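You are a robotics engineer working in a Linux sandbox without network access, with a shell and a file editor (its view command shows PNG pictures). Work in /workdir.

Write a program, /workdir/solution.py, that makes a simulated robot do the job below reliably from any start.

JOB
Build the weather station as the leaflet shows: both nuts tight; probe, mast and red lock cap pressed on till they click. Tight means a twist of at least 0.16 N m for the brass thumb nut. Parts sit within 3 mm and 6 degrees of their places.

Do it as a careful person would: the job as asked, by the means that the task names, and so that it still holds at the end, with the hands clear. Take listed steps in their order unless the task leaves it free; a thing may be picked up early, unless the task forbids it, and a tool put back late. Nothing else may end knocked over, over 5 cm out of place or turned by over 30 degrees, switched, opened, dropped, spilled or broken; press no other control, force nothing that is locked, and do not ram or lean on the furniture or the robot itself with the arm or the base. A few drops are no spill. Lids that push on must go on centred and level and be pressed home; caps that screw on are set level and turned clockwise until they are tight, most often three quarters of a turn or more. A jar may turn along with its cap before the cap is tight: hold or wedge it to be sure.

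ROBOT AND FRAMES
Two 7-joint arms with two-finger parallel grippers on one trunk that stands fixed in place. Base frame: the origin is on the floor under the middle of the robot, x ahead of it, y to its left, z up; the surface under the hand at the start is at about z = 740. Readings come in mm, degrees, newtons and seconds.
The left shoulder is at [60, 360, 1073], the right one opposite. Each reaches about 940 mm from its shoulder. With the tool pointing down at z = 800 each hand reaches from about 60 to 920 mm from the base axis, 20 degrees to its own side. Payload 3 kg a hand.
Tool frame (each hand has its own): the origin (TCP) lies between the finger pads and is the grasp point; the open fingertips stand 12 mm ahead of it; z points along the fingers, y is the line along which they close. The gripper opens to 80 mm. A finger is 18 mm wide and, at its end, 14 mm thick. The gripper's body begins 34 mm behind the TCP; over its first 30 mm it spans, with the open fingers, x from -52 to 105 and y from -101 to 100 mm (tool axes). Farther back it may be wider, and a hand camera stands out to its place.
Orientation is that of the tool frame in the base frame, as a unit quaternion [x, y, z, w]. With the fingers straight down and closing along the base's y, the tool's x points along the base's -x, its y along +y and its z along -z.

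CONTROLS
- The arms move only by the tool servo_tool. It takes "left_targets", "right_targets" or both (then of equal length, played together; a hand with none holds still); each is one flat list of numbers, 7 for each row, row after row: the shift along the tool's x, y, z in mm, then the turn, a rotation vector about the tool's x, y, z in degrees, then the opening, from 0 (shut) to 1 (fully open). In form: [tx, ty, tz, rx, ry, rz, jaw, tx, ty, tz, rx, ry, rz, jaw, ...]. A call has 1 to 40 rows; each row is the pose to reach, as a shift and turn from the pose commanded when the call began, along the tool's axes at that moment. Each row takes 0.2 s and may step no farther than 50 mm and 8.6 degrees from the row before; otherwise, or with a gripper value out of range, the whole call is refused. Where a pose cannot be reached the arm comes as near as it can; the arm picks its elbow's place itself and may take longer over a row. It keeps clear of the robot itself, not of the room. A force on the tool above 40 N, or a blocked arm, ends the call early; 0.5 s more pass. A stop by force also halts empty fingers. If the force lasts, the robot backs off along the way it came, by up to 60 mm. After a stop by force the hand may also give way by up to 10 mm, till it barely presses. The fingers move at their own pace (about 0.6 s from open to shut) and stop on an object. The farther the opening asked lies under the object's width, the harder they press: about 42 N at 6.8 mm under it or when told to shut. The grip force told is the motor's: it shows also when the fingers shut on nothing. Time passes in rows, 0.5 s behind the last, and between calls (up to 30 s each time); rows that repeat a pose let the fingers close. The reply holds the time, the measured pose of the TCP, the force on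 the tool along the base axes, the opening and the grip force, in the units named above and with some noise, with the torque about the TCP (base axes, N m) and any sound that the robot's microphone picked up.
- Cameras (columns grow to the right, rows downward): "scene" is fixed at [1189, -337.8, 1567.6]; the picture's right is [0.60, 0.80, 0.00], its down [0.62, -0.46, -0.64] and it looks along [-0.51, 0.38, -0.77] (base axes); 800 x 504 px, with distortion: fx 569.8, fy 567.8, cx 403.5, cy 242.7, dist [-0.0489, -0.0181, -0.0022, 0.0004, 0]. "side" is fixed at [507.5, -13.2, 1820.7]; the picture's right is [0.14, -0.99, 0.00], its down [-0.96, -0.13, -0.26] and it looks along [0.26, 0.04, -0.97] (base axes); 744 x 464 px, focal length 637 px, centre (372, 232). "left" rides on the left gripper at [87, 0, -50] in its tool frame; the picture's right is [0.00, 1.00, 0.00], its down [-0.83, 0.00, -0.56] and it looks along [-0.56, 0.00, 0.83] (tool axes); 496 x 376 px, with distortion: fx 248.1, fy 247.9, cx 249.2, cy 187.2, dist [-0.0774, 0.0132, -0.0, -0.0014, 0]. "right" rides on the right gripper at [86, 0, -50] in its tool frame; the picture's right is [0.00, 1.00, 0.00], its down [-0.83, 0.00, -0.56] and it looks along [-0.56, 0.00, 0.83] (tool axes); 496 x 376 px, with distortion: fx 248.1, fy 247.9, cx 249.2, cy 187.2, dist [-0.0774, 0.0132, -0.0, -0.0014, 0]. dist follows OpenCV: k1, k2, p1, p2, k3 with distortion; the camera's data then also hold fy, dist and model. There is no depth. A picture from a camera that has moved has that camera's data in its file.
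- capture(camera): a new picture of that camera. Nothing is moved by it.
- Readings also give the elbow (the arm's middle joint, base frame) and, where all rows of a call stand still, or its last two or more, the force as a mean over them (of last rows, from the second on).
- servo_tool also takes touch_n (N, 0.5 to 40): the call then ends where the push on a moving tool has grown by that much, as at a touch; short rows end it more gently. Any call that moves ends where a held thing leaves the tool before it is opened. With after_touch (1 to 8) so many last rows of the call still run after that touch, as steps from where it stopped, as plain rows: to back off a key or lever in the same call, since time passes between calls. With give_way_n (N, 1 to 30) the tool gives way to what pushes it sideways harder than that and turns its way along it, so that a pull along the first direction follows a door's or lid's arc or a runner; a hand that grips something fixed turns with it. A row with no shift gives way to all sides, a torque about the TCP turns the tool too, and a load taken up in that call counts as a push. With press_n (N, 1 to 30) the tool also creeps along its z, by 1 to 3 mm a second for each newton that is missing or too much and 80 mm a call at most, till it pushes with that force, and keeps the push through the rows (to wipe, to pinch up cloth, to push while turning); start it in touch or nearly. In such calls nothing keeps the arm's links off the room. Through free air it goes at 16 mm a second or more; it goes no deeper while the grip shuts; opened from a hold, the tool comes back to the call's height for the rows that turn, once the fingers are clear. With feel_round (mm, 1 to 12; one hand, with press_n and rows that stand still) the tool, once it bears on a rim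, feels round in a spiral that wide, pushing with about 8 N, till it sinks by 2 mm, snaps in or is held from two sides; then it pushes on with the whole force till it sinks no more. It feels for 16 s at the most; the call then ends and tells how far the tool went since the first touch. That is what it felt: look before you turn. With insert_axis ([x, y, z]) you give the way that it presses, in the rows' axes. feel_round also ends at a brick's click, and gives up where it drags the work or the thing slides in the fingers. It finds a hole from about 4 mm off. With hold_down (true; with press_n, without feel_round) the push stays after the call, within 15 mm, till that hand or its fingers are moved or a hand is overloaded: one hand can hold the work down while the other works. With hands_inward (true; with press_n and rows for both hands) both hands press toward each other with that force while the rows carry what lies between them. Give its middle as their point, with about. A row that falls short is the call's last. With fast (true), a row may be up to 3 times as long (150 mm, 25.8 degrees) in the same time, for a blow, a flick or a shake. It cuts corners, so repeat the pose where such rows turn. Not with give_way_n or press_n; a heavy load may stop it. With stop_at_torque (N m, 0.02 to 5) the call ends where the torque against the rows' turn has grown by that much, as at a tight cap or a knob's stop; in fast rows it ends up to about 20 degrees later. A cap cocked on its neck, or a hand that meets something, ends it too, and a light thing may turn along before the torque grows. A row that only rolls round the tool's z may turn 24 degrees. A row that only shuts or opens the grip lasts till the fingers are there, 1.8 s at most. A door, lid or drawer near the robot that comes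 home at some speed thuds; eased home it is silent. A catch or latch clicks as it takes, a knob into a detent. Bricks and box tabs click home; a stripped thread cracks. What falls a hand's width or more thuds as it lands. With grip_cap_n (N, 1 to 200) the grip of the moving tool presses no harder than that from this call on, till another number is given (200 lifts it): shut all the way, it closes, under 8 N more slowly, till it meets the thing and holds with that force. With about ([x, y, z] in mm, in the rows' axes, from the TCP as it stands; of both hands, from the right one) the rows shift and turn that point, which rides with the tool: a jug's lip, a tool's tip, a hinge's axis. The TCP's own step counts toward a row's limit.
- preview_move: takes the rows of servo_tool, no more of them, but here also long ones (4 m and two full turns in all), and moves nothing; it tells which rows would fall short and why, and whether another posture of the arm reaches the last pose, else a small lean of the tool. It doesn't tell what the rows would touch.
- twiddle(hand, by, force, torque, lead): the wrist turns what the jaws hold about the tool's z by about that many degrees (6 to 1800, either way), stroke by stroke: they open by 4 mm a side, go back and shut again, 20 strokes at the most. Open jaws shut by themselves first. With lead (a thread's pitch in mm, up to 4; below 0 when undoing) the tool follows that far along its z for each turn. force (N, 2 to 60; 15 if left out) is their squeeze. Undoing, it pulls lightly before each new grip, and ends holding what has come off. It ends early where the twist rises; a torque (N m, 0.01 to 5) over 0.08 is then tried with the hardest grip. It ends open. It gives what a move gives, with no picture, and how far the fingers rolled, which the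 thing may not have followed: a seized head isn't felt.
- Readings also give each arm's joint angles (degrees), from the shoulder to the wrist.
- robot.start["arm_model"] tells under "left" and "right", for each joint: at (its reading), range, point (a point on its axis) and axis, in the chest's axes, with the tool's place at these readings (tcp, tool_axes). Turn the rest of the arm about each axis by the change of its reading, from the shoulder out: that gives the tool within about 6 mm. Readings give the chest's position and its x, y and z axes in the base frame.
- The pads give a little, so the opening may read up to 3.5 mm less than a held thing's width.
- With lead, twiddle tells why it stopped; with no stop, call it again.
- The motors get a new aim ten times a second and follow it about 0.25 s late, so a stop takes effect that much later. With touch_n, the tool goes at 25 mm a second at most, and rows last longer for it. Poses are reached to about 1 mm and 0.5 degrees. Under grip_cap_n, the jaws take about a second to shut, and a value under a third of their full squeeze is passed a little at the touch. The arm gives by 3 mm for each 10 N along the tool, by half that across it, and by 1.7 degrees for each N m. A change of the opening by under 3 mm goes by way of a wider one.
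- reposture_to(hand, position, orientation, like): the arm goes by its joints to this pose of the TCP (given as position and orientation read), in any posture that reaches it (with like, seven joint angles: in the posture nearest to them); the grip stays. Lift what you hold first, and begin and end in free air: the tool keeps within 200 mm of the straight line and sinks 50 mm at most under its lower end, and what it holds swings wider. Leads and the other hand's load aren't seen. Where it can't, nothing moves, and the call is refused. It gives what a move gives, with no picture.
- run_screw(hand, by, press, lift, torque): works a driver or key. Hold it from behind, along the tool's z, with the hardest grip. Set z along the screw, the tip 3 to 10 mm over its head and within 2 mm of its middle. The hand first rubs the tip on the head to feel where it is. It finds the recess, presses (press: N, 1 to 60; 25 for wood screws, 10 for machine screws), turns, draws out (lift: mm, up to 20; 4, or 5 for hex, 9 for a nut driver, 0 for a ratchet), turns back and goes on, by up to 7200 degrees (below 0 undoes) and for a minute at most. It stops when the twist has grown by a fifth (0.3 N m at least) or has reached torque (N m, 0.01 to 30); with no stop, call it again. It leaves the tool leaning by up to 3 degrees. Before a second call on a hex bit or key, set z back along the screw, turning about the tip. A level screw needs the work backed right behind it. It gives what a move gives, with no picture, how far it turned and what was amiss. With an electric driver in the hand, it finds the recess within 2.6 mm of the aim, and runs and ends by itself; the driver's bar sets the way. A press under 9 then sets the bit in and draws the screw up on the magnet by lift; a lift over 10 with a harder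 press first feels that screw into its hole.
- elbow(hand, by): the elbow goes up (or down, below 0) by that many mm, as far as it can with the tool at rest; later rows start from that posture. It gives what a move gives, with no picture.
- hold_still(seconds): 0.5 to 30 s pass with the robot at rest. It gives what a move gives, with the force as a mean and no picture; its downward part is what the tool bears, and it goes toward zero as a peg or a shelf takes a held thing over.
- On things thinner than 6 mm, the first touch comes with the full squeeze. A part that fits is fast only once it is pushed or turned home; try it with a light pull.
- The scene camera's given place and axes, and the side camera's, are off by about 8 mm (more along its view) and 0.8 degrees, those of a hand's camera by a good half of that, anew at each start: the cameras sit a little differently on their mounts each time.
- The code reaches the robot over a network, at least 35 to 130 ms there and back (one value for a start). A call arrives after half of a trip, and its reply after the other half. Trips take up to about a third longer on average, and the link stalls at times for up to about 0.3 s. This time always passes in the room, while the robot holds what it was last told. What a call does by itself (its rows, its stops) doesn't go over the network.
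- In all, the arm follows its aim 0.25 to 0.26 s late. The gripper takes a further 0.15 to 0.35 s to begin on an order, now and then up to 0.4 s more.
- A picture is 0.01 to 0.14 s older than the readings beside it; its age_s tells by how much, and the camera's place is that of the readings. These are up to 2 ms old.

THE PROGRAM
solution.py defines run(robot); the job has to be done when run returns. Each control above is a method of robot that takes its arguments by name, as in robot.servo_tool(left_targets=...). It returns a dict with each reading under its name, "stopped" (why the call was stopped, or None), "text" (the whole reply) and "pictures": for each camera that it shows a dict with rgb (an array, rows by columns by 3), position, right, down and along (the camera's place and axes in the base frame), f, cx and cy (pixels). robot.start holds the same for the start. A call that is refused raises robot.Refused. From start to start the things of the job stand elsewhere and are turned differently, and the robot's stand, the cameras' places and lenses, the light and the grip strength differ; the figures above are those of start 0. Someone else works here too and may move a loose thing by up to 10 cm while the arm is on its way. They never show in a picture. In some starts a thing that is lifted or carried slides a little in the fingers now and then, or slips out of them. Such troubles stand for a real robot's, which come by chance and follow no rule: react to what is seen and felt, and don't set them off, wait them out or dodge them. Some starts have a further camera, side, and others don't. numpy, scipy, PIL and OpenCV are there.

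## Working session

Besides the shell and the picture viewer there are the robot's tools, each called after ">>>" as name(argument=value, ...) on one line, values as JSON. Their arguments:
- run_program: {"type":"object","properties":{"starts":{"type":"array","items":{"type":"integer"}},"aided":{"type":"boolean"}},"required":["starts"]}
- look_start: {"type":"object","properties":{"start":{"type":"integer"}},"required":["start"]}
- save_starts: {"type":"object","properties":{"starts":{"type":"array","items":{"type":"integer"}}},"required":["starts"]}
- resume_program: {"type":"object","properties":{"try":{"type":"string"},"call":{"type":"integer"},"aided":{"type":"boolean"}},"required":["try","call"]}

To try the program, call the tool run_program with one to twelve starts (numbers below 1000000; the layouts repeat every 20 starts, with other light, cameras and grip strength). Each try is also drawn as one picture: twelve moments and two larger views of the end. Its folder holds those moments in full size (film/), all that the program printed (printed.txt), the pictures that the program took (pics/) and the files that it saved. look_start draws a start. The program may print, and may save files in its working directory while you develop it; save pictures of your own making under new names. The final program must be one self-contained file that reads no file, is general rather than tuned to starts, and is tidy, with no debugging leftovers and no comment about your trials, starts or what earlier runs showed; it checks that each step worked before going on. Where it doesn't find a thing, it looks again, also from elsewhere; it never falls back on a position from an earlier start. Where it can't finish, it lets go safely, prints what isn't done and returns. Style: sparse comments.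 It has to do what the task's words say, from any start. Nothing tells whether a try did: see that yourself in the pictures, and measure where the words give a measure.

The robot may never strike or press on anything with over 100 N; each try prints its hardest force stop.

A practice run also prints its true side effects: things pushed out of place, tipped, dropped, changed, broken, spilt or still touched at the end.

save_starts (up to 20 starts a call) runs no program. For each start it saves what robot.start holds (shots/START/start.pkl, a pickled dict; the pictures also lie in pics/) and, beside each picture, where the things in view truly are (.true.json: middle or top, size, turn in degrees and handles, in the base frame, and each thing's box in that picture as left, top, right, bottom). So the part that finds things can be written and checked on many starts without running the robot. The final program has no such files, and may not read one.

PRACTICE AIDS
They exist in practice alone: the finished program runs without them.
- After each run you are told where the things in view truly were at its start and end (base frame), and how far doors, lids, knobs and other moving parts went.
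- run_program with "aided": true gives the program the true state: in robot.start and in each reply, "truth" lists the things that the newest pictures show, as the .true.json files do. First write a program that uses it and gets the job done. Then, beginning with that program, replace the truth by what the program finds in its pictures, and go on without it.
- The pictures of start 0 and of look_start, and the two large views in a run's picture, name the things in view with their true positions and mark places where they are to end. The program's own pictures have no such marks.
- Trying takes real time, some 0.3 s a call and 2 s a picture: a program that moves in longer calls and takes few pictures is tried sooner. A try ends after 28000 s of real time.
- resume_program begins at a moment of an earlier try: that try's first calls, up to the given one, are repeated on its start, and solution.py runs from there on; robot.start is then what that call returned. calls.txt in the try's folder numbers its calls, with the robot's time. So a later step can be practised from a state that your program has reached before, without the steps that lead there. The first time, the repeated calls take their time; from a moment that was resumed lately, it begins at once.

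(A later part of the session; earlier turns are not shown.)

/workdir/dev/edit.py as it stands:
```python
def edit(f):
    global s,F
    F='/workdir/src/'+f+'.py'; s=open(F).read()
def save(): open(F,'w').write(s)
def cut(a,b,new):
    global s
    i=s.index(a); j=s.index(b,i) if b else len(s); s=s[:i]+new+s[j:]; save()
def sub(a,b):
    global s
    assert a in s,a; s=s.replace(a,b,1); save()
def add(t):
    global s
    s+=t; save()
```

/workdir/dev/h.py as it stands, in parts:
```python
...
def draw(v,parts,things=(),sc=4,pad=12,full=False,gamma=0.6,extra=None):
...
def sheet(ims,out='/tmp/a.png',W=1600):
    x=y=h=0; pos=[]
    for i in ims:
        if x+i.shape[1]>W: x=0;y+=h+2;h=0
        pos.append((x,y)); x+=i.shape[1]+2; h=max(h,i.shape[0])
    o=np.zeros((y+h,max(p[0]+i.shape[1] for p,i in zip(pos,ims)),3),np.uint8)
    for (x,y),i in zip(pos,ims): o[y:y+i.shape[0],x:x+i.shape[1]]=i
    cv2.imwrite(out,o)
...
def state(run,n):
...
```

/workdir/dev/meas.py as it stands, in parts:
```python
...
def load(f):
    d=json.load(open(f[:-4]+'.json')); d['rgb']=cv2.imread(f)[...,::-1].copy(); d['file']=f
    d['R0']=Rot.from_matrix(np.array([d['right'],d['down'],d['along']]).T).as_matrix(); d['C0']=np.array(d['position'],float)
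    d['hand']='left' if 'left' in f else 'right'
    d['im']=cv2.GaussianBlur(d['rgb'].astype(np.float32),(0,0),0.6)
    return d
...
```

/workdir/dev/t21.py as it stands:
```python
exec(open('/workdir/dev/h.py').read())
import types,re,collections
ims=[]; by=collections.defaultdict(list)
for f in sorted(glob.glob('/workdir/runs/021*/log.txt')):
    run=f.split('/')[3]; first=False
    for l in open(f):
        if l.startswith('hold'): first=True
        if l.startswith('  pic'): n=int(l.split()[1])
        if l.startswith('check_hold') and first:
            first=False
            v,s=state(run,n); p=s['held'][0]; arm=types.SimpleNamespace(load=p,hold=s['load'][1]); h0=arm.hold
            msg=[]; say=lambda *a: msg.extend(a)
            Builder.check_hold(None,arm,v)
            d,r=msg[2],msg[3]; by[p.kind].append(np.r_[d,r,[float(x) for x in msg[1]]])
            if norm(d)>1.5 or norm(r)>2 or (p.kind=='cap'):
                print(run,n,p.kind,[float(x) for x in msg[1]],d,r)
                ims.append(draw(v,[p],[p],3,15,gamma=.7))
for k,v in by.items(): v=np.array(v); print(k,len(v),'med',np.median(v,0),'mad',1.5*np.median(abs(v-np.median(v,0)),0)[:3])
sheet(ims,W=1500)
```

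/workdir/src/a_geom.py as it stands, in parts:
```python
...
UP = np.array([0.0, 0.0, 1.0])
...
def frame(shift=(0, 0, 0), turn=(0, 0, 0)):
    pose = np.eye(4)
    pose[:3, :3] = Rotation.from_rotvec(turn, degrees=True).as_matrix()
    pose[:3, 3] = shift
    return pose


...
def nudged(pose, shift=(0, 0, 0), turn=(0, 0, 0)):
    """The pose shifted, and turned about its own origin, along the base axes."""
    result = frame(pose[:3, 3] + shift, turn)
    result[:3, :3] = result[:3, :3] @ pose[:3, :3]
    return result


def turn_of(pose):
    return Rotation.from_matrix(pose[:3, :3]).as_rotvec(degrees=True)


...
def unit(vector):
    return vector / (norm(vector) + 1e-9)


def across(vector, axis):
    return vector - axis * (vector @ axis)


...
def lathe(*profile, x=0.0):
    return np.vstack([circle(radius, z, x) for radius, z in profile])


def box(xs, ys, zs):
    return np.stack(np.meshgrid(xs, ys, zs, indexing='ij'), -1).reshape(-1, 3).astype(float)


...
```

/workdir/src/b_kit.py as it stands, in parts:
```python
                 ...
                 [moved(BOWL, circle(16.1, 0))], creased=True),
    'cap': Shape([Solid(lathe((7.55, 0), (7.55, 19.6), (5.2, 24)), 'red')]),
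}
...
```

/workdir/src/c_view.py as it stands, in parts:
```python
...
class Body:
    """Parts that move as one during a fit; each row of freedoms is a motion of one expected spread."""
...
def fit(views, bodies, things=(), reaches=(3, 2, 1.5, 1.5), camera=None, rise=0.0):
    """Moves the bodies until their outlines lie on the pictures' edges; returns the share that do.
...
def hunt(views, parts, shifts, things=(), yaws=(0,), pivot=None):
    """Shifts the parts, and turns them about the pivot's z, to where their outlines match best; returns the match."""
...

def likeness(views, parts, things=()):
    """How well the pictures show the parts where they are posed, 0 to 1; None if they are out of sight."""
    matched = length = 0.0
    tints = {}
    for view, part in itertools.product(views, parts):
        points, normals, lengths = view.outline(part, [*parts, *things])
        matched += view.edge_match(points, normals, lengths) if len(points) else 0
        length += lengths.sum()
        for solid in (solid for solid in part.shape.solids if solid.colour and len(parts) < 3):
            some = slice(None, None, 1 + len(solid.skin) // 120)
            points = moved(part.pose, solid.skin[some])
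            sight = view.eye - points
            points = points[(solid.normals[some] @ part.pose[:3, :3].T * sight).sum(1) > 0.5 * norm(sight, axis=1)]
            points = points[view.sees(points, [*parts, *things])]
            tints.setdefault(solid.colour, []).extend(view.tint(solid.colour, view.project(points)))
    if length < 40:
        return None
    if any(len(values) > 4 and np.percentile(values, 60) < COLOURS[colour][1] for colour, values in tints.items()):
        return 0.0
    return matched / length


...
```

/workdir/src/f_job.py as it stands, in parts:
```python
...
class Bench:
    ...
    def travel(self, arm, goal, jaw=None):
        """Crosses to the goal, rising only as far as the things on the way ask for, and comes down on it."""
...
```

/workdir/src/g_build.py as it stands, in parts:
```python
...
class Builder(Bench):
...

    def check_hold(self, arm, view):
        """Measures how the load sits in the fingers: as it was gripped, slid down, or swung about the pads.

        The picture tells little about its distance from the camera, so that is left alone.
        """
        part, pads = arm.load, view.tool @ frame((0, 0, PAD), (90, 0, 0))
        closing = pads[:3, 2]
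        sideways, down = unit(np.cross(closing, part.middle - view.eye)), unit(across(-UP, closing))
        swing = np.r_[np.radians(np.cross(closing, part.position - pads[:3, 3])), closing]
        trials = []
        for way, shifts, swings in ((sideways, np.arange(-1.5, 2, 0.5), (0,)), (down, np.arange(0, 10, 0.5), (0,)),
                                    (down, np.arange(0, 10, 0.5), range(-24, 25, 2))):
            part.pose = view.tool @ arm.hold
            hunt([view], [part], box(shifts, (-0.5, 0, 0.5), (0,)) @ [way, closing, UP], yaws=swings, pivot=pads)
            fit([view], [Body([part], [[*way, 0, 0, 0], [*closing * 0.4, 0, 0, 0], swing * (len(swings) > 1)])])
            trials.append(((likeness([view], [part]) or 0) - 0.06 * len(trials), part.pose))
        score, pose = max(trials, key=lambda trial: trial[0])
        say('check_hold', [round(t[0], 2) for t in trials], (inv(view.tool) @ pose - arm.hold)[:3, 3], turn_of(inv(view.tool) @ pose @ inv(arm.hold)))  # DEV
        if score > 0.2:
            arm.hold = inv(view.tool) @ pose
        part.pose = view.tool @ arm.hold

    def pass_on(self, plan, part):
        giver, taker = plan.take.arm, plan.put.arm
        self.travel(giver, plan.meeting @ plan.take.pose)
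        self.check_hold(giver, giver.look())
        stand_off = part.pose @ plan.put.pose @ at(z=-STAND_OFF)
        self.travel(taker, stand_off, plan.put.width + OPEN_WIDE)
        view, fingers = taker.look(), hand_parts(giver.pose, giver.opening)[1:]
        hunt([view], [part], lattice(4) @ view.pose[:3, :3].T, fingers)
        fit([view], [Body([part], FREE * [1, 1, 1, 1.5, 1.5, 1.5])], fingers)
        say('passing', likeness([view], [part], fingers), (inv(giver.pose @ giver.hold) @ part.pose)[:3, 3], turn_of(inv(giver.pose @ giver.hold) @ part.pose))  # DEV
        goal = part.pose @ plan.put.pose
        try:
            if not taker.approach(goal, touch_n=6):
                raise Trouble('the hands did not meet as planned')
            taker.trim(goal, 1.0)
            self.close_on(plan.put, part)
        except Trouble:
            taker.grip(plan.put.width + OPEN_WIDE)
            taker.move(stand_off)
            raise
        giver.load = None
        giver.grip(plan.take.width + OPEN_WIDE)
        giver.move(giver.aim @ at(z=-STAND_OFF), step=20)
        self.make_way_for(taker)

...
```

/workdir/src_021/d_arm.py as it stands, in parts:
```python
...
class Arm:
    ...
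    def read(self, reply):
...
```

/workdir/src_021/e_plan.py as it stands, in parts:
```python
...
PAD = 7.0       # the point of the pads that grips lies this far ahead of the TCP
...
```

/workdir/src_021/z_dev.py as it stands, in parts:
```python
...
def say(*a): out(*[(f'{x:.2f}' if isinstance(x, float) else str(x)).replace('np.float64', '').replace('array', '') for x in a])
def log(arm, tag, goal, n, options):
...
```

```bash
cd /workdir; cat > dev/t22.py <<'E'
exec(open('/workdir/dev/h.py').read())
ims=[]
for f in sorted(glob.glob('/workdir/runs/021*/log.txt')):
    run=f.split('/')[3]; first=False
    for l in open(f):
        if l.startswith('hold'): first=True
        if l.startswith('  pic'): n=int(l.split()[1])
        if l.startswith('check_hold') and first:
            first=False
            s=pickle.load(open(f'/workdir/runs/{run}/state{n:03d}.pkl','rb'))
            if s['load'][0]=='cap':
                v,s=state(run,n); p=s['held'][0]
                print(run,n,s['load'][1][:3,3],turn_of(s['load'][1]),v.camera.fix)
                ims.append(draw(v,[p],[p],5,15,gamma=.7))
sheet(ims,W=1500)
E
timeout 200 python3 dev/t22.py
```

```text
021_start1 105 [-0.1  -0.   26.87] [178.46 -23.49  -0.  ] [ 0.65  4.9  -0.94  0.16  0.48 -0.01 -0.19  0.04 -0.26]
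021_start11 63 [ 0.45 -0.   28.02] [  23.49 -178.46   -0.  ] [-4.33  5.06 -3.38  0.17 -0.24 -0.02 -0.16  0.    0.07]
021_start15 67 [-0.19 -0.   27.65] [  23.49 -178.46   -0.  ] [ 3.9   2.28 -0.97 -0.39 -0.18 -0.4  -0.35  0.38  0.03]
021_start19 74 [-0.54 -0.   27.97] [  23.49 -178.46   -0.  ] [-4.2  -4.03 -6.97 -0.26 -0.52  0.17  0.08 -0.28 -0.11]
021_start5 79 [ 0.09 -0.   27.33] [  23.49 -178.46   -0.  ] [-3.03 -0.29 -9.54  0.1   0.08 -0.02 -0.51 -0.27 -0.14]
```

View /tmp/a.png

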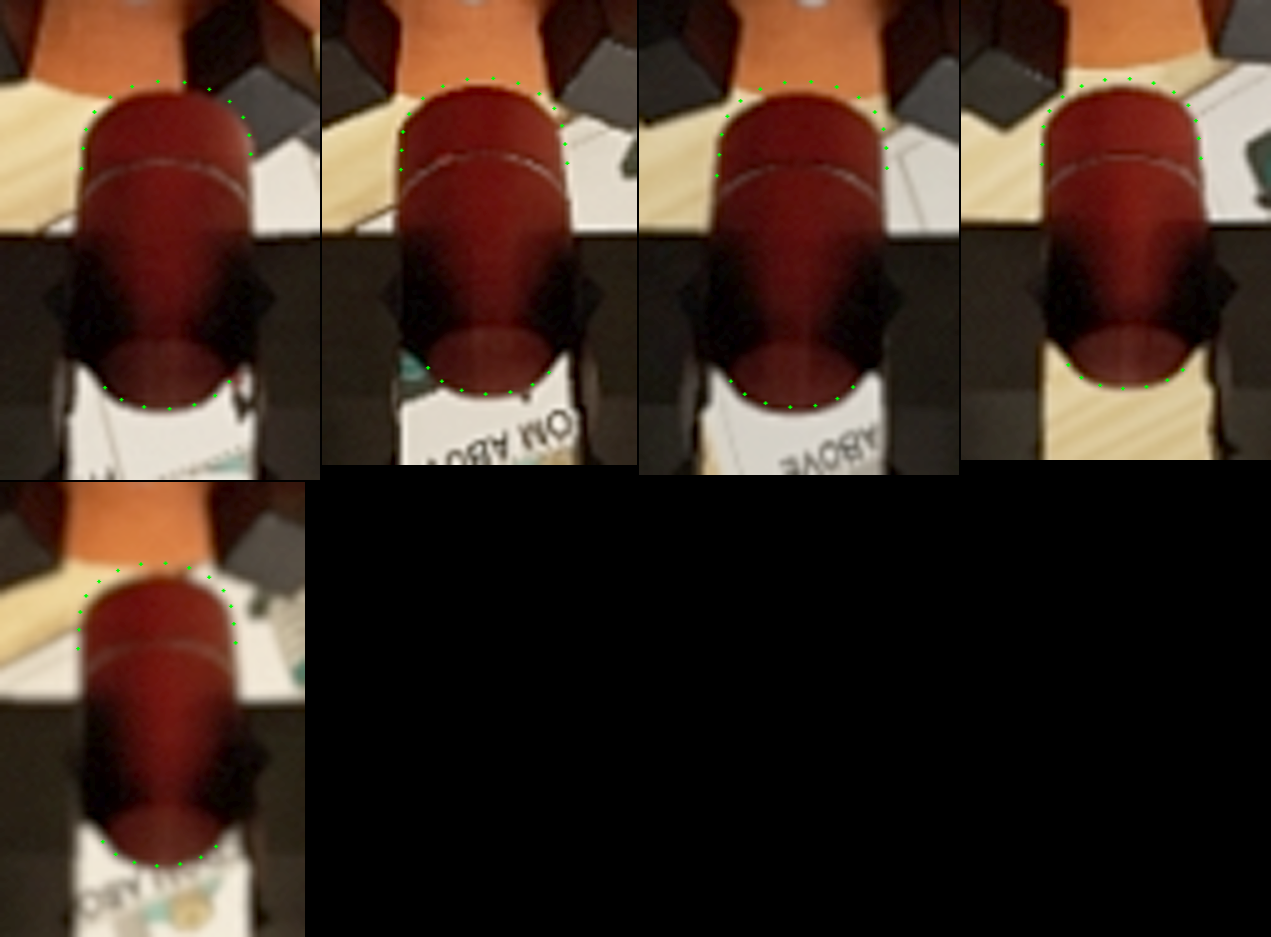

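```bash
cd /workdir; cat > /tmp/e.py <<'E'
exec(open('/workdir/dev/edit.py').read())
edit('b_kit')
sub("lathe((7.55, 0), (7.55, 19.6), (5.2, 24))","lathe((6.6, 0), (7.45, 0.9), (7.45, 19.6), (5.2, 24))")
edit('c_view')
sub('''def likeness(views, parts, things=()):
    """How well the pictures show the parts where they are posed, 0 to 1; None if they are out of sight."""''','''def likeness(views, parts, things=(), by_colour=True):
    """How well the pictures show the parts where they are posed, 0 to 1; None if they are out of sight."""''')
sub("if solid.colour and len(parts) < 3):","if solid.colour and by_colour and len(parts) < 3):")
edit('g_build')
cut("    def check_hold(","    def pass_on(",'''    def check_hold(self, arm, view):
        """Measures how the load sits in the fingers: as it was gripped, slid down, or swung about the pads."""
        part, pads = arm.load, view.tool @ frame((0, 0, PAD), (90, 0, 0))
        closing = pads[:3, 2]
        sight, down = unit(across(part.middle - view.eye, closing)), unit(across(-UP, closing))
        swing = np.r_[np.radians(np.cross(closing, part.position - pads[:3, 3])), closing]
        trials = []
        for doubt, way, shifts, swings in ((0, np.cross(closing, sight), np.arange(-1.5, 2, 0.5), (0,)),
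                                           (0.04, down, np.arange(0, 10, 0.5), (0,)),
                                           (0.14, down, np.arange(0, 10, 0.5), range(-24, 25, 2))):
            part.pose = view.tool @ arm.hold
            hunt([view], [part], box(shifts, (-0.5, 0, 0.5), (0,)) @ [way, closing, UP], yaws=swings, pivot=pads)
            body = Body([part], [*np.c_[[sight * 0.3, way, closing * 0.4], np.zeros((3, 3))], swing * (len(swings) > 1)])
            fit([view], [body])
            score = likeness([view], [part], by_colour=False) or 0
            trials.append((score - doubt, nudged(part.pose, -0.3 * body.travel[0] * sight)))   # range is not measured
        score, pose = max(trials, key=lambda trial: trial[0])
        say('check_hold', [round(t[0], 2) for t in trials], (inv(view.tool) @ pose - arm.hold)[:3, 3], turn_of(inv(view.tool) @ pose @ inv(arm.hold)))  # DEV
        if score > 0.2:
            arm.hold = inv(view.tool) @ pose
        part.pose = view.tool @ arm.hold

''')
E
python3 /tmp/e.py; sed -i "s/ or (p.kind=='cap')//" dev/t21.py; timeout 500 python3 dev/t21.py
```

```text
021_start15 57 cup [0.55, 0.27, 0.46] [-1.09  0.27 -1.16] [-0.  0. -0.]
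021_start15 60 cup [0.41, 0.42, 0.36] [ 0.3  -0.12  2.75] [ 0. -0.  0.]
021_start5 65 cup [0.12, 0.34, 0.43] [-2.21  0.4   3.03] [  0.   -17.42   0.  ]
probe 8 med [-0.3  -0.38 -0.31  0.    0.   -0.    0.61  0.56  0.42] mad [0.25 0.39 0.27]
plate 39 med [-0.04  0.04 -0.06  0.   -0.   -0.    0.61  0.58  0.49] mad [0.12 0.19 0.17]
roof 8 med [ 0.08 -0.02  0.12  0.   -0.   -0.    0.69  0.65  0.56] mad [0.19 0.18 0.25]
nut 16 med [ 0.01 -0.05  0.02  0.   -0.    0.    0.55  0.51  0.41] mad [0.16 0.18 0.23]
mast 8 med [-0.59 -0.24 -0.78  0.    0.    0.    0.46  0.39  0.3 ] mad [0.14 0.21 0.21]
bearing 7 med [-0.22 -0.22 -0.32  0.    0.   -0.    0.59  0.54  0.48] mad [0.21 0.23 0.29]
hub 6 med [-0.46 -0.1  -0.67  0.    0.   -0.    0.52  0.42  0.26] mad [0.15 0.19 0.19]
cup 18 med [-0.21 -0.06 -0.17 -0.   -0.   -0.    0.49  0.44  0.41] mad [0.38 0.11 0.45]
cap 5 med [-0.13 -0.14 -0.16  0.   -0.   -0.    0.73  0.69  0.56] mad [0.13 0.21 0.16]
```

View /tmp/a.png

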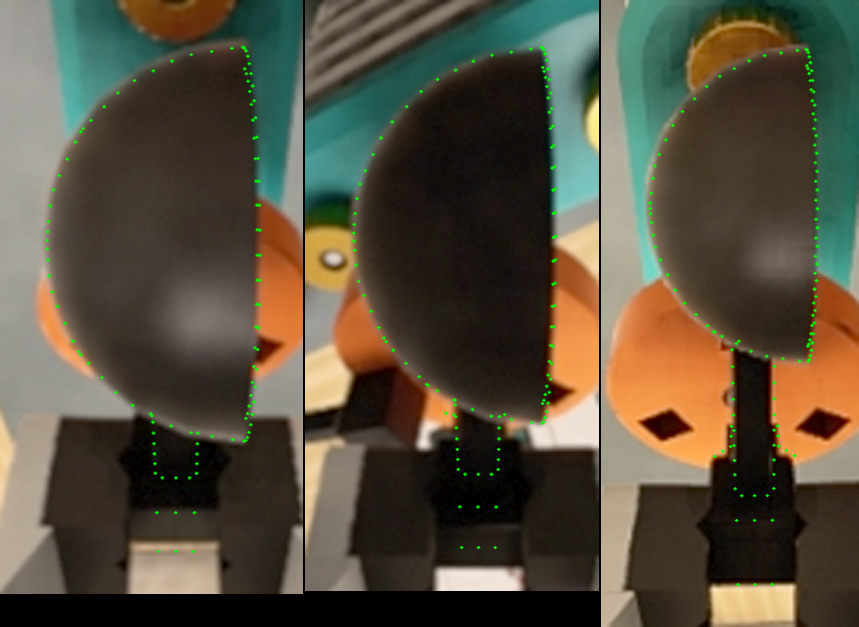

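```bash
cd /workdir; grep -n -B4 -A14 "pic 59 " runs/021_start19/log.txt | cut -c1-190; cat > /tmp/t.py <<'E'
exec(open('/workdir/dev/h.py').read())
import types
ims=[]
for run,n in (('021_start19',59),('021_start19',60),('021_start15',60),('021_start15',57)):
    v,s=state(run,n)
    if not s['held']: continue
    p=s['held'][0]; arm=types.SimpleNamespace(load=p,hold=s['load'][1])
    ims.append(draw(v,[p],[p],3,25,gamma=.5))
    Builder.check_hold(None,arm,v)
    ims.append(draw(v,[p],[p],3,25,gamma=.5))
sheet(ims,W=1500)
E
timeout 100 python3 /tmp/t.py
```

```text
717-  920.4 r 3  [762.1 -269.0 781.5] e[0.6 0.1 0.3] r0.2 F[-2.1 0.6 -0.1] Mz0.00 op11.2 el-344
718-hold [ 1.51 -0.   15.22] planned [ 0.84 -0.   14.96]
719-  921.8 r 4  [761.5 -270.3 811.5] e[-0.0 -1.2 0.3] r0.2 F[-0.1 -0.3 0.2] Mz0.03 op11.9 el-344
720-  928.5 r 28  [752.8 17.0 981.3] e[-0.1 0.4 -0.5] r0.1 F[-0.1 -0.7 0.9] Mz0.00 op11.1 el-233
721:  pic 59 right drift 1.58
722-check_hold [(0.23), (0.5), (0.44)] [-0.86 -0.2   6.44] [-0.07  0.64 -0.36]
723-track foot 13 [(0.44), (0.45)] [-0.13  0.06  0.  ] 0.00
724-track hub 1 [(0.56), (0.55)] [-0.24  0.68  0.  ] 0.00
725-  932.5 r 2  [752.9 14.5 969.5] e[0.5 -0.9 0.2] r0.4 F[-0.3 0.1 -0.1] Mz-0.03 op11.1 el-236
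726-  933.5 r 2  [752.3 15.8 969.4] e[0.4 -0.4 0.1] r0.4 F[-0.6 0.0 0.5] Mz0.02 op11.1 el-236
727-height 13.30 off [-0.06  0.09] False
728-  934.8 r 3 touch=4 [752.4 15.3 961.2] e[0.5 -0.9 5.7] r0.4 F[0.9 -0.8 0.4] Mz0.02 op11.1 el-234 #3: TOUCH
729-height 5.10 off [ 0.04 -0.41] False
730-  940.4 r 5 press=8 feel_=3 [753.6 13.8 949.5] e[1.7 -2.4 -11.6] r0.7 F[-1.8 0.5 2.5] Mz0.00 op11.1 el-236 went: [0.7, -1.5, -11.5] #5: SANK
731-height -6.50 off [ 1.23 -1.54] False
732-height -6.50 off [ 1.23 -1.54] False
733-  942.0 r 3  [753.2 13.6 948.6] e[-0.4 -0.2 -0.9] r0.2 F[0.0 -0.5 0.2] Mz-0.02 op19.2 el-238
734-  943.6 r 5  [753.2 13.5 998.9] e[-0.4 -0.3 -0.6] r0.2 F[-0.4 -0.2 0.5] Mz-0.05 op19.2 el-237
735-  pic 60 right drift 1.44
check_hold [(0.41), (0.39), (0.34)] [ 0.49 -0.99  0.48] [ 0. -0. -0.]
check_hold [(0.41), (0.42), (0.36)] [ 0.3  -0.12  2.75] [ 0. -0.  0.]
check_hold [(0.55), (0.27), (0.46)] [-1.09  0.27 -1.16] [-0.  0. -0.]
```

View /tmp/a.png

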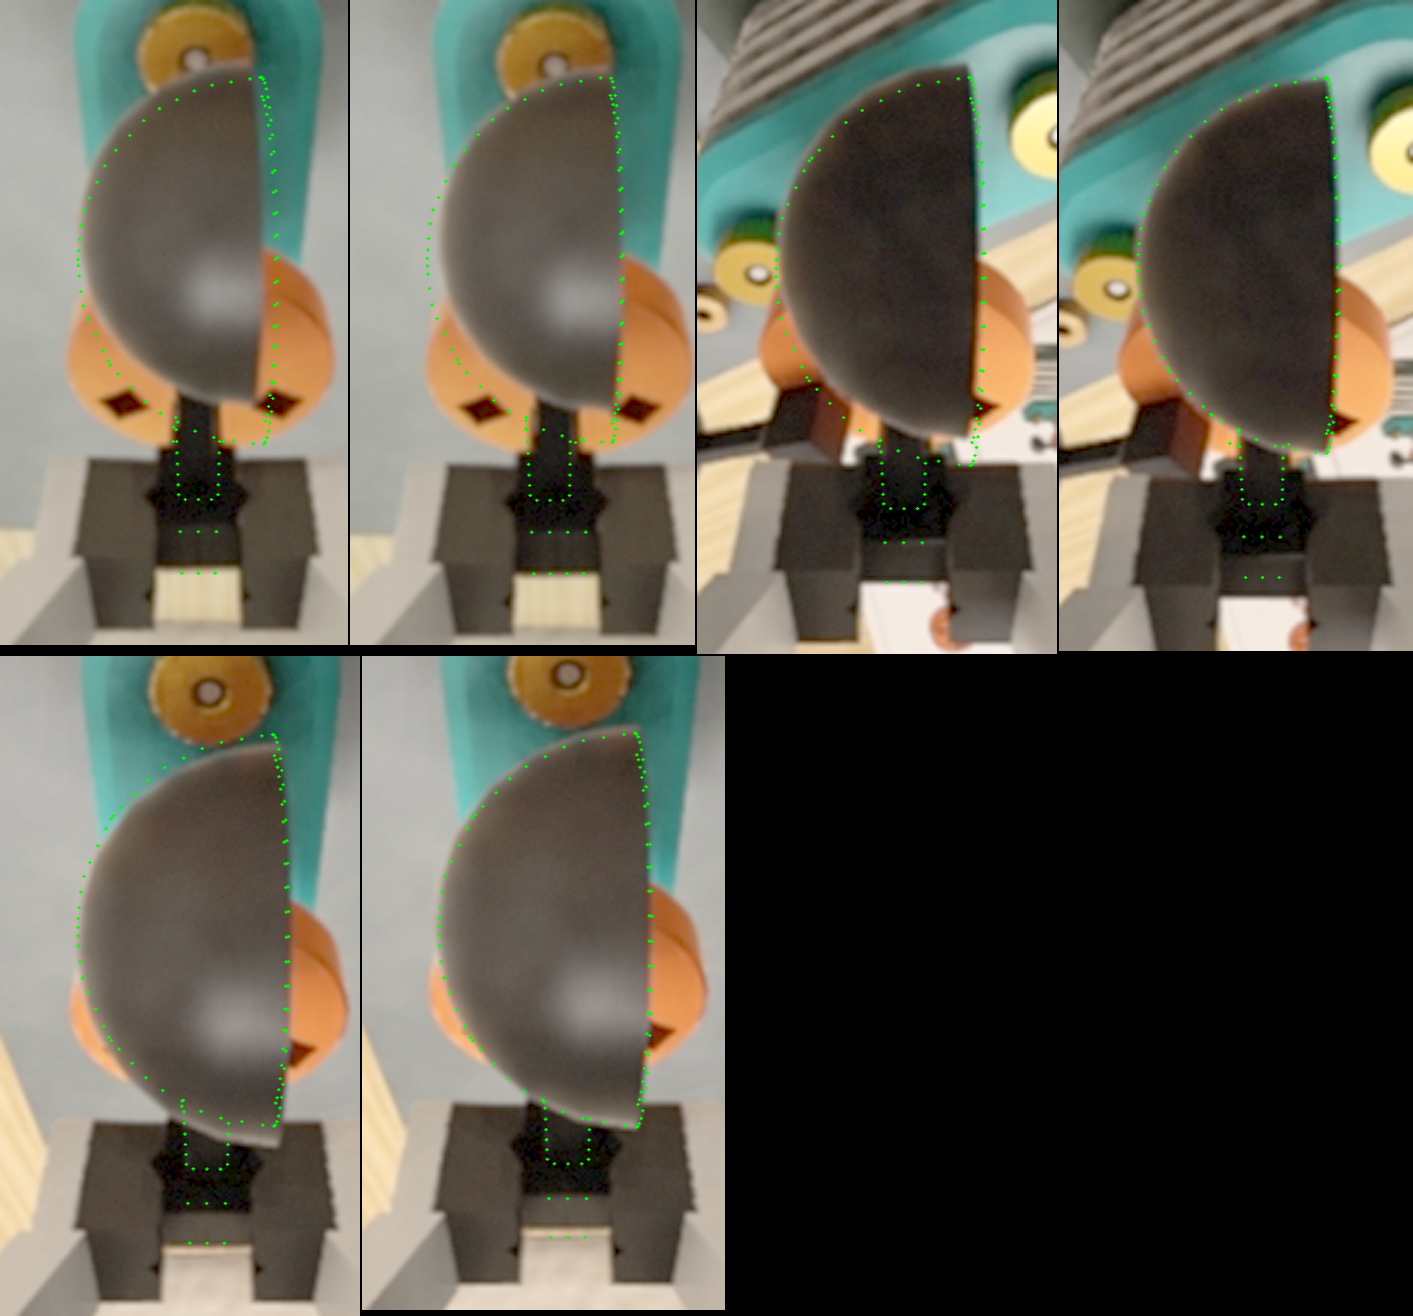

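```bash
cd /workdir; cat > /tmp/e.py <<'E'
exec(open('/workdir/dev/edit.py').read())
edit('g_build')
cut("        trials = []\n        for doubt","            part.pose = view.tool @ arm.hold\n            hunt",'''        slides, swings = np.arange(0, 10, 0.5), np.arange(-24, 25)
        lopsided = abs(np.cross(part.middle - pads[:3, 3], closing)[2]) > 10
        trials = []
        for doubt, way, shifts, turns in ((0, np.cross(closing, sight), np.arange(-1.5, 2, 0.5), (0,)),
                                          (0.03, down, (-0.4, 0, 0.4), swings) if lopsided else (0.04, down, slides, (0,)),
                                          (0.14, down, slides, swings[::2])):
''')
sub("yaws=swings, pivot=pads)","yaws=turns, pivot=pads)")
sub("swing * (len(swings) > 1)","swing * (len(turns) > 1)")
E
python3 /tmp/e.py; timeout 500 python3 dev/t21.py
```

```text
021_start15 57 cup [0.55, 0.45, 0.46] [-1.09  0.27 -1.16] [-0.  0. -0.]
021_start15 60 cup [0.41, 0.47, 0.36] [-0.53 -0.12 -0.02] [ 0.  -3.6  0. ]
021_start19 59 cup [0.41, 0.45, 0.34] [-1.06 -0.63 -0.43] [ 0.   -6.91  0.  ]
021_start5 65 cup [0.12, 0.42, 0.43] [-2.21  0.4   3.03] [  0.   -17.42   0.  ]
probe 8 med [-0.3  -0.38 -0.31  0.    0.   -0.    0.61  0.56  0.42] mad [0.25 0.39 0.27]
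plate 39 med [-0.04  0.04 -0.06  0.   -0.   -0.    0.61  0.58  0.49] mad [0.12 0.19 0.17]
roof 8 med [ 0.08 -0.02  0.12  0.   -0.   -0.    0.69  0.65  0.56] mad [0.19 0.18 0.25]
nut 16 med [ 0.01 -0.05  0.02  0.   -0.    0.    0.55  0.51  0.41] mad [0.16 0.18 0.23]
mast 8 med [-0.59 -0.24 -0.78  0.    0.    0.    0.46  0.39  0.3 ] mad [0.14 0.21 0.21]
bearing 7 med [-0.22 -0.22 -0.32  0.    0.   -0.    0.59  0.54  0.48] mad [0.21 0.23 0.29]
hub 6 med [-0.46 -0.1  -0.67  0.    0.   -0.    0.52  0.42  0.26] mad [0.15 0.19 0.19]
cup 18 med [-0.28 -0.06 -0.27 -0.   -0.    0.    0.49  0.46  0.41] mad [0.36 0.11 0.29]
cap 5 med [-0.13 -0.14 -0.16  0.   -0.   -0.    0.73  0.69  0.56] mad [0.13 0.21 0.16]
```

View /tmp/a.png

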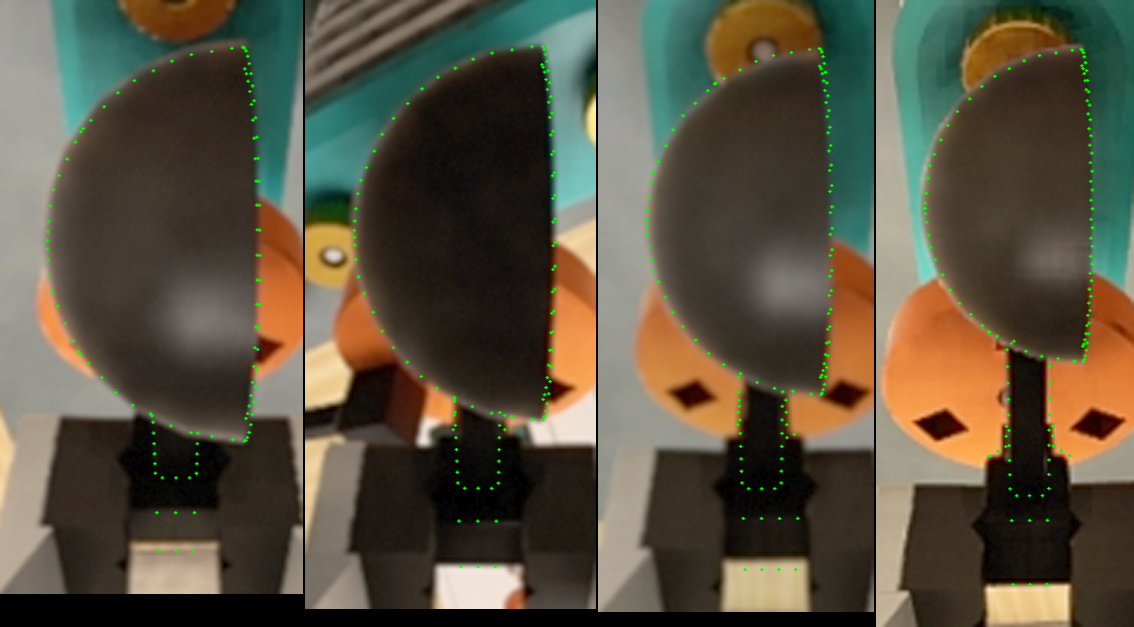

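```bash
cd /workdir; for r in 021_start11 021_start15 021_start1; do echo == $r; awk '/=== plan (probe|mast|cap)/{p=1} /DONE/{p=0} p' runs/$r/log.txt | grep -E "plan|height|press|touch=[34]|placed" | cut -c1-175; done | head -90
```

```text
== 021_start11
=== plan probe [837.69 -95.59 762.98] 0 plan
hold [20.16  0.   34.55] planned [19.69  0.   34.1 ]
height 15.90 off [0.39 0.08] False
  125.5 r 4 touch=4 [750.4 31.9 823.0] e[0.1 1.4 8.2] r0.1 F[-0.5 -0.1 -1.6] Mz-0.01 op14.0 el-232 #4: TOUCH
height 6.80 off [ 0.19 -0.02] False
  128.9 r 5 press=20 feel_=3 [751.2 31.8 817.0] e[0.9 1.3 -6.0] r0.2 F[-0.6 -0.3 0.6] Mz-0.01 op14.0 el-232 went: [0.3, -0.3, -5.4] heard: snap #5: SANK
height 0.80 off [ 0.92 -0.03] True
height 0.80 off [ 0.92 -0.03] True
height 0.80 off [ 0.92 -0.03] True
placed probe 0.63 [-0.23  0.08  0.05] 0.60 -0.10
=== plan mast [ 836.67 -160.84  760.98] 0 plan
hold [ 4.44 -0.   44.5 ] planned [ 3.95 -0.   44.32]
height 13.30 off [0.85 0.18] False
  720.3 r 3 touch=4 [751.7 31.2 920.3] e[-0.7 0.7 1.9] r0.6 F[-0.1 0.3 2.3] Mz0.02 op16.8 el-228
height 1.00 off [1.03 0.11] False
height 1.00 off [1.03 0.11] False
height 1.00 off [1.03 0.11] False
  721.9 r 5 press=20 [751.8 31.6 919.3] e[-0.6 1.1 0.9] r1.0 F[-8.0 -3.5 20.0] Mz0.04 op16.8 el-228 heard: snap
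height 0.00 off [1.32 0.77] True
placed mast 0.55 [-0.21  0.12 -0.21] 0.30 0.10
=== plan cap [ 661.72 -118.72  748.98] 0 plan
hold [ 0.45 -0.   28.02] planned [ 0.  -0.  27.5]
height 11.70 off [ 0.03 -0.4 ] False
  923.6 l 3 touch=4 [751.1 32.3 970.0] e[0.2 -0.9 4.8] r0.5 F[1.9 -1.1 0.2] Mz-0.01 op14.0 el235 #3: TOUCH
height 4.70 off [ 0.83 -0.9 ] False
  929.2 l 5 press=20 feel_=3 [752.1 31.9 964.6] e[1.2 -1.3 -5.3] r0.7 F[-0.7 -1.0 1.5] Mz0.00 op14.0 el234 went: [0.9, -0.5, -1.3] heard: snap #5: SANK
height -0.80 off [ 1.28 -1.3 ] True
height -0.80 off [ 1.28 -1.3 ] True
height -0.80 off [ 1.28 -1.3 ] True
placed cap 0.40 [ 0.25 -0.24  0.28] 0.20 -0.20
== 021_start15
=== plan probe [837.86 -75.93 762.55] 0 plan
hold [19.21  0.   34.7 ] planned [19.69  0.   34.1 ]
height 14.30 off [-0.34 -0.31] False
  126.2 r 3 touch=4 [749.3 52.9 826.3] e[0.8 0.7 11.6] r0.1 F[0.8 1.6 0.1] Mz0.01 op13.6 el-230 #2: TOUCH
height 11.10 off [ 0.26 -0.19] False
  130.2 r 5 press=20 feel_=3 [749.9 53.2 815.8] e[1.4 1.0 -10.4] r0.2 F[-0.3 0.9 1.1] Mz-0.01 op13.6 el-227 went: [0.6, 0.3, -5.4] heard: snap #5: SANK
height 0.60 off [0.69 0.09] True
height 0.60 off [0.69 0.09] True
height 0.60 off [0.69 0.09] True
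placed probe 0.60 [-0.04 -0.09  0.21] 0.60 -0.10
=== plan mast [ 836.6  -141.26  760.55] 0 plan
hold [ 7.77  0.   43.09] planned [ 7.76  0.   43.68]
height 13.20 off [-0.22  0.37] False
  723.8 r 3 touch=4 [747.9 46.4 926.2] e[0.0 0.6 8.3] r0.8 F[-0.2 0.2 -0.9] Mz0.00 op16.8 el-213 #3: TOUCH
height 8.20 off [0.92 0.96] False
  726.5 r 5 press=20 feel_=3 [749.3 47.1 917.8] e[1.4 1.3 -8.5] r1.0 F[-0.1 -0.6 0.8] Mz0.01 op16.8 el-212 went: [1.6, 0.9, -0.7] heard: snap #5: SANK
height -0.20 off [2.46 1.8 ] True
height -0.20 off [2.46 1.8 ] True
height -0.20 off [2.46 1.8 ] True
placed mast 0.55 [-0.27  0.54 -0.5 ] 0.10 0.20
=== plan cap [661.36 -98.86 748.55] 0 plan
hold [-0.19 -0.   27.65] planned [ 0.  -0.  27.5]
height 12.40 off [-0.17  0.42] False
  966.6 l 3 touch=4 [749.2 48.7 963.8] e[-0.5 -0.6 1.4] r0.5 F[2.5 -3.8 -1.1] Mz0.03 op13.9 el241 heard: snap #3: TOUCH
height 0.20 off [ 0.19 -0.9 ] True
height 0.20 off [ 0.19 -0.9 ] True
height 0.20 off [ 0.19 -0.9 ] True
height 0.20 off [ 0.19 -0.9 ] True
placed cap 0.39 [ 0.59 -0.44  0.4 ] 0.20 0.30
== 021_start1
=== plan probe [840.47 -85.04 763.56] 0 plan
hold [20.1   0.   34.41] planned [19.69  0.   34.1 ]
height 15.20 off [ 0.13 -0.19] False
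  122.4 r 4 touch=4 [750.3 40.4 828.4] e[1.2 1.4 12.2] r0.3 F[-0.4 1.4 -0.2] Mz0.01 op14.0 el-220 #3: TOUCH
height 11.20 off [ 0.53 -0.39] False
  126.3 r 5 press=20 feel_=3 [751.3 40.9 817.3] e[2.2 1.9 -11.0] r0.4 F[-0.2 -0.4 1.2] Mz0.06 op14.0 el-215 went: [0.6, 0.5, -5.5] heard: snap #5: SANK
height 0.00 off [ 1.38 -0.25] True
height 0.00 off [ 1.38 -0.25] True
height 0.00 off [ 1.38 -0.25] True
placed probe 0.56 [ 0.1   0.73 -0.39] 0.40 0.10
=== plan mast [ 840.45 -150.03  761.56] 0 plan
hold [ 7.67  0.   43.09] planned [ 7.76  0.   43.68]
height 12.80 off [-0.09 -0.29] False
  716.9 r 3 touch=4 [752.0 35.0 929.3] e[1.1 0.2 9.9] r0.6 F[0.1 0.2 0.2] Mz-0.01 op17.0 el-242 #3: TOUCH
height 9.60 off [ 0.11 -0.09] False
  721.5 r 5 press=20 feel_=3 [752.5 37.2 918.7] e[1.6 2.4 -10.5] r0.8 F[1.0 0.4 0.8] Mz-0.01 op17.0 el-245 went: [0.5, 2.1, -10.5] heard: snap #5: SANK
height -0.90 off [1.2  2.73] True
height -0.90 off [1.2  2.73] True
height -0.90 off [1.2  2.73] True
placed mast 0.56 [-1.11  0.4  -1.11] 0.20 0.30
=== plan cap [ 664.42 -109.71  749.56] 0 plan
=== plan cap [ 665.08 -110.    748.74] 0 plan
  1148.8 r 15  [520.6 -261.1 1017.7] e[40.6 78.9 -2.3] r14.6 F[-0.2 -0.6 0.2] Mz0.00 op79.9 el-428 the right forearm leant on something, up to 67 N hardest press of base, trun
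  1150.0 r 0 elbow=-0.26 [520.3 -260.9 1017.7] e[-0.3 0.2 0.0] r0.1 F[-0.7 -0.1 0.1] Mz-0.01 op79.9 el-400 right hand out of reach, approached as far as the arm can: row 1 har
  1155.0 r 22  [666.1 -131.7 882.2] e[-0.5 -2.5 -1.9] r0.2 F[-0.6 -0.1 -0.6] Mz0.01 op79.9 el-205 hardest press of base, trunk or arm so far: 41 N
  1158.7 r 14  [647.1 -114.3 884.2] e[0.3 2.2 0.1] r0.2 F[0.7 0.7 -1.0] Mz0.01 op79.9 el-179 hardest press of base, trunk or arm so far: 41 N
  1162.9 r 17  [624.3 -37.4 947.5] e[0.7 0.8 1.2] r0.2 F[0.1 -0.4 1.2] Mz0.00 op79.9 el-147 hardest press of base, trunk or arm so far: 41 N
  1175.8 r 17  [657.7 -101.6 947.3] e[0.2 -0.4 0.7] r0.4 F[0.5 -0.1 0.1] Mz0.02 op79.9 el-200 hardest press of base, trunk or arm so far: 41 N
```

```bash
cd /workdir; cat dev/fake.py; cat dev/t9.py
```

```text
from h import *
class Fake:
    class Refused(Exception): pass
    def __init__(s,i):
        s.start=start(i); s.T={}; s.op={}; s.t=0; s.worst=(99,''); s.rows=0
        for h in ('left','right'):
            T=frame(s.start[h+'_position']); T[:3,:3]=Rotation.from_quat(s.start[h+'_orientation']).as_matrix(); s.T[h]=T; s.op[h]=80
    def reply(s,stopped=None,text=''):
        r=dict(stopped=stopped,text=text,time_s=s.t)
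        for h in s.T:
            r.update({h+'_position':s.T[h][:3,3],h+'_orientation':Rotation.from_matrix(s.T[h][:3,:3]).as_quat(),h+'_ft_force':[0,0,0],h+'_moment':[0,0,0],h+'_opening':s.op[h],h+'_elbow':[100,360*(1 if h=='left' else -1),1400]})
        return r
    def elbow(s,**k): return s.reply()
    def servo_tool(s,left_targets=None,right_targets=None,**o):
        h='left' if left_targets else 'right'; R=np.reshape(left_targets or right_targets,(-1,7)); T0=s.T[h]; prev=np.eye(4); arm=getattr(s.b,h)
        for r in R:
            F=frame(r[:3],r[3:6]); d=inv(prev)@F; prev=F; tn=turn_of(d)
            assert norm(d[:3,3])<=50 and (norm(tn)<=8.6 or (norm(tn[:2])<.01 and norm(tn)<=24)),(r,d)
            s.T[h]=T0@F; s.t+=.2
            if not arm.reaches(s.T[h]): s.unreach+=1
            if s.check and len(R)>5 and not o:
                room=s.b.room([arm.load]); c=min(room.for_palm(arm,s.T[h]),room.for_fingers(s.T[h],s.op[h]),room.for_part(arm.load,s.T[h]@arm.hold) if arm.load else 99)
                s.worst=min(s.worst,(round(c,1),h,s.T[h][:3,3].round().tolist()))
        s.t+=.6; j=R[-1,6]*80
        s.op[h]=max(j,s.width[h]) if j<20 else j
        if 'stop_at_torque' in o:
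            s.strokes+=1
            if s.strokes>16: return s.reply('the torque grew')
        return s.reply(None,'heard: snap' if 'press_n' in o else '')
def setup(i,quiet=True):
    global say,log
    r=Fake(i); b=Builder(r); r.b=b; r.width={'left':0,'right':0}; r.strokes=0; r.unreach=0; r.check=True; P=kit_parts(i)
    b.built=[P[0]]; b.loose=P[1:]; b.holders=[holder_of(p) for p in P if p.kind in HOLDERS]; b.back=max(p.cloud()[:,0].max() for p in P)+50; b.board=P[0].pose@at(0,-35)
    b.survey=lambda:0; b.track=lambda *a,**k:True; b.track_station=lambda *a,**k:True; b.check_hold=lambda *a:0
    def confirm(arm,part,seat): arm.shift(50*UP,step=20); part.pose=seat(); r.strokes=0; r.width['left']=22; return True
    b.confirm=confirm
    c=b.close_on
    def close_on(g,p): r.width[g.arm.side]=g.width; c(g,p)
    b.close_on=close_on
    for a in b.arms: a.look=lambda:None
    return r,b
import h as _h
_h.log=lambda *a:0
from fake import *
import h
msgs=[]
h.say=lambda *a: msgs.append(' '.join(f'{x:.0f}' if isinstance(x,float) else str(x) for x in a)) if a[0] in('direct','TROUBLE','handover','aside') else 0
for i in map(int,sys.argv[1].split(',')):
    r,b=setup(i); t=time.time(); t0=0; x0=b.built[0].position.copy()
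    for kind in b.build():
        if len(sys.argv)>2 or r.worst[0]<3 or r.unreach: print('  ',kind,msgs,'sim',round(r.t-t0),'worst',r.worst,'unreach',r.unreach)
        msgs.clear(); t0=r.t; r.worst=(99,''); r.unreach=0
    b.stand_clear(); print(i,'sim',round(r.t),'cpu',round(time.time()-t),'drawn',b.built[0].position-x0)
```

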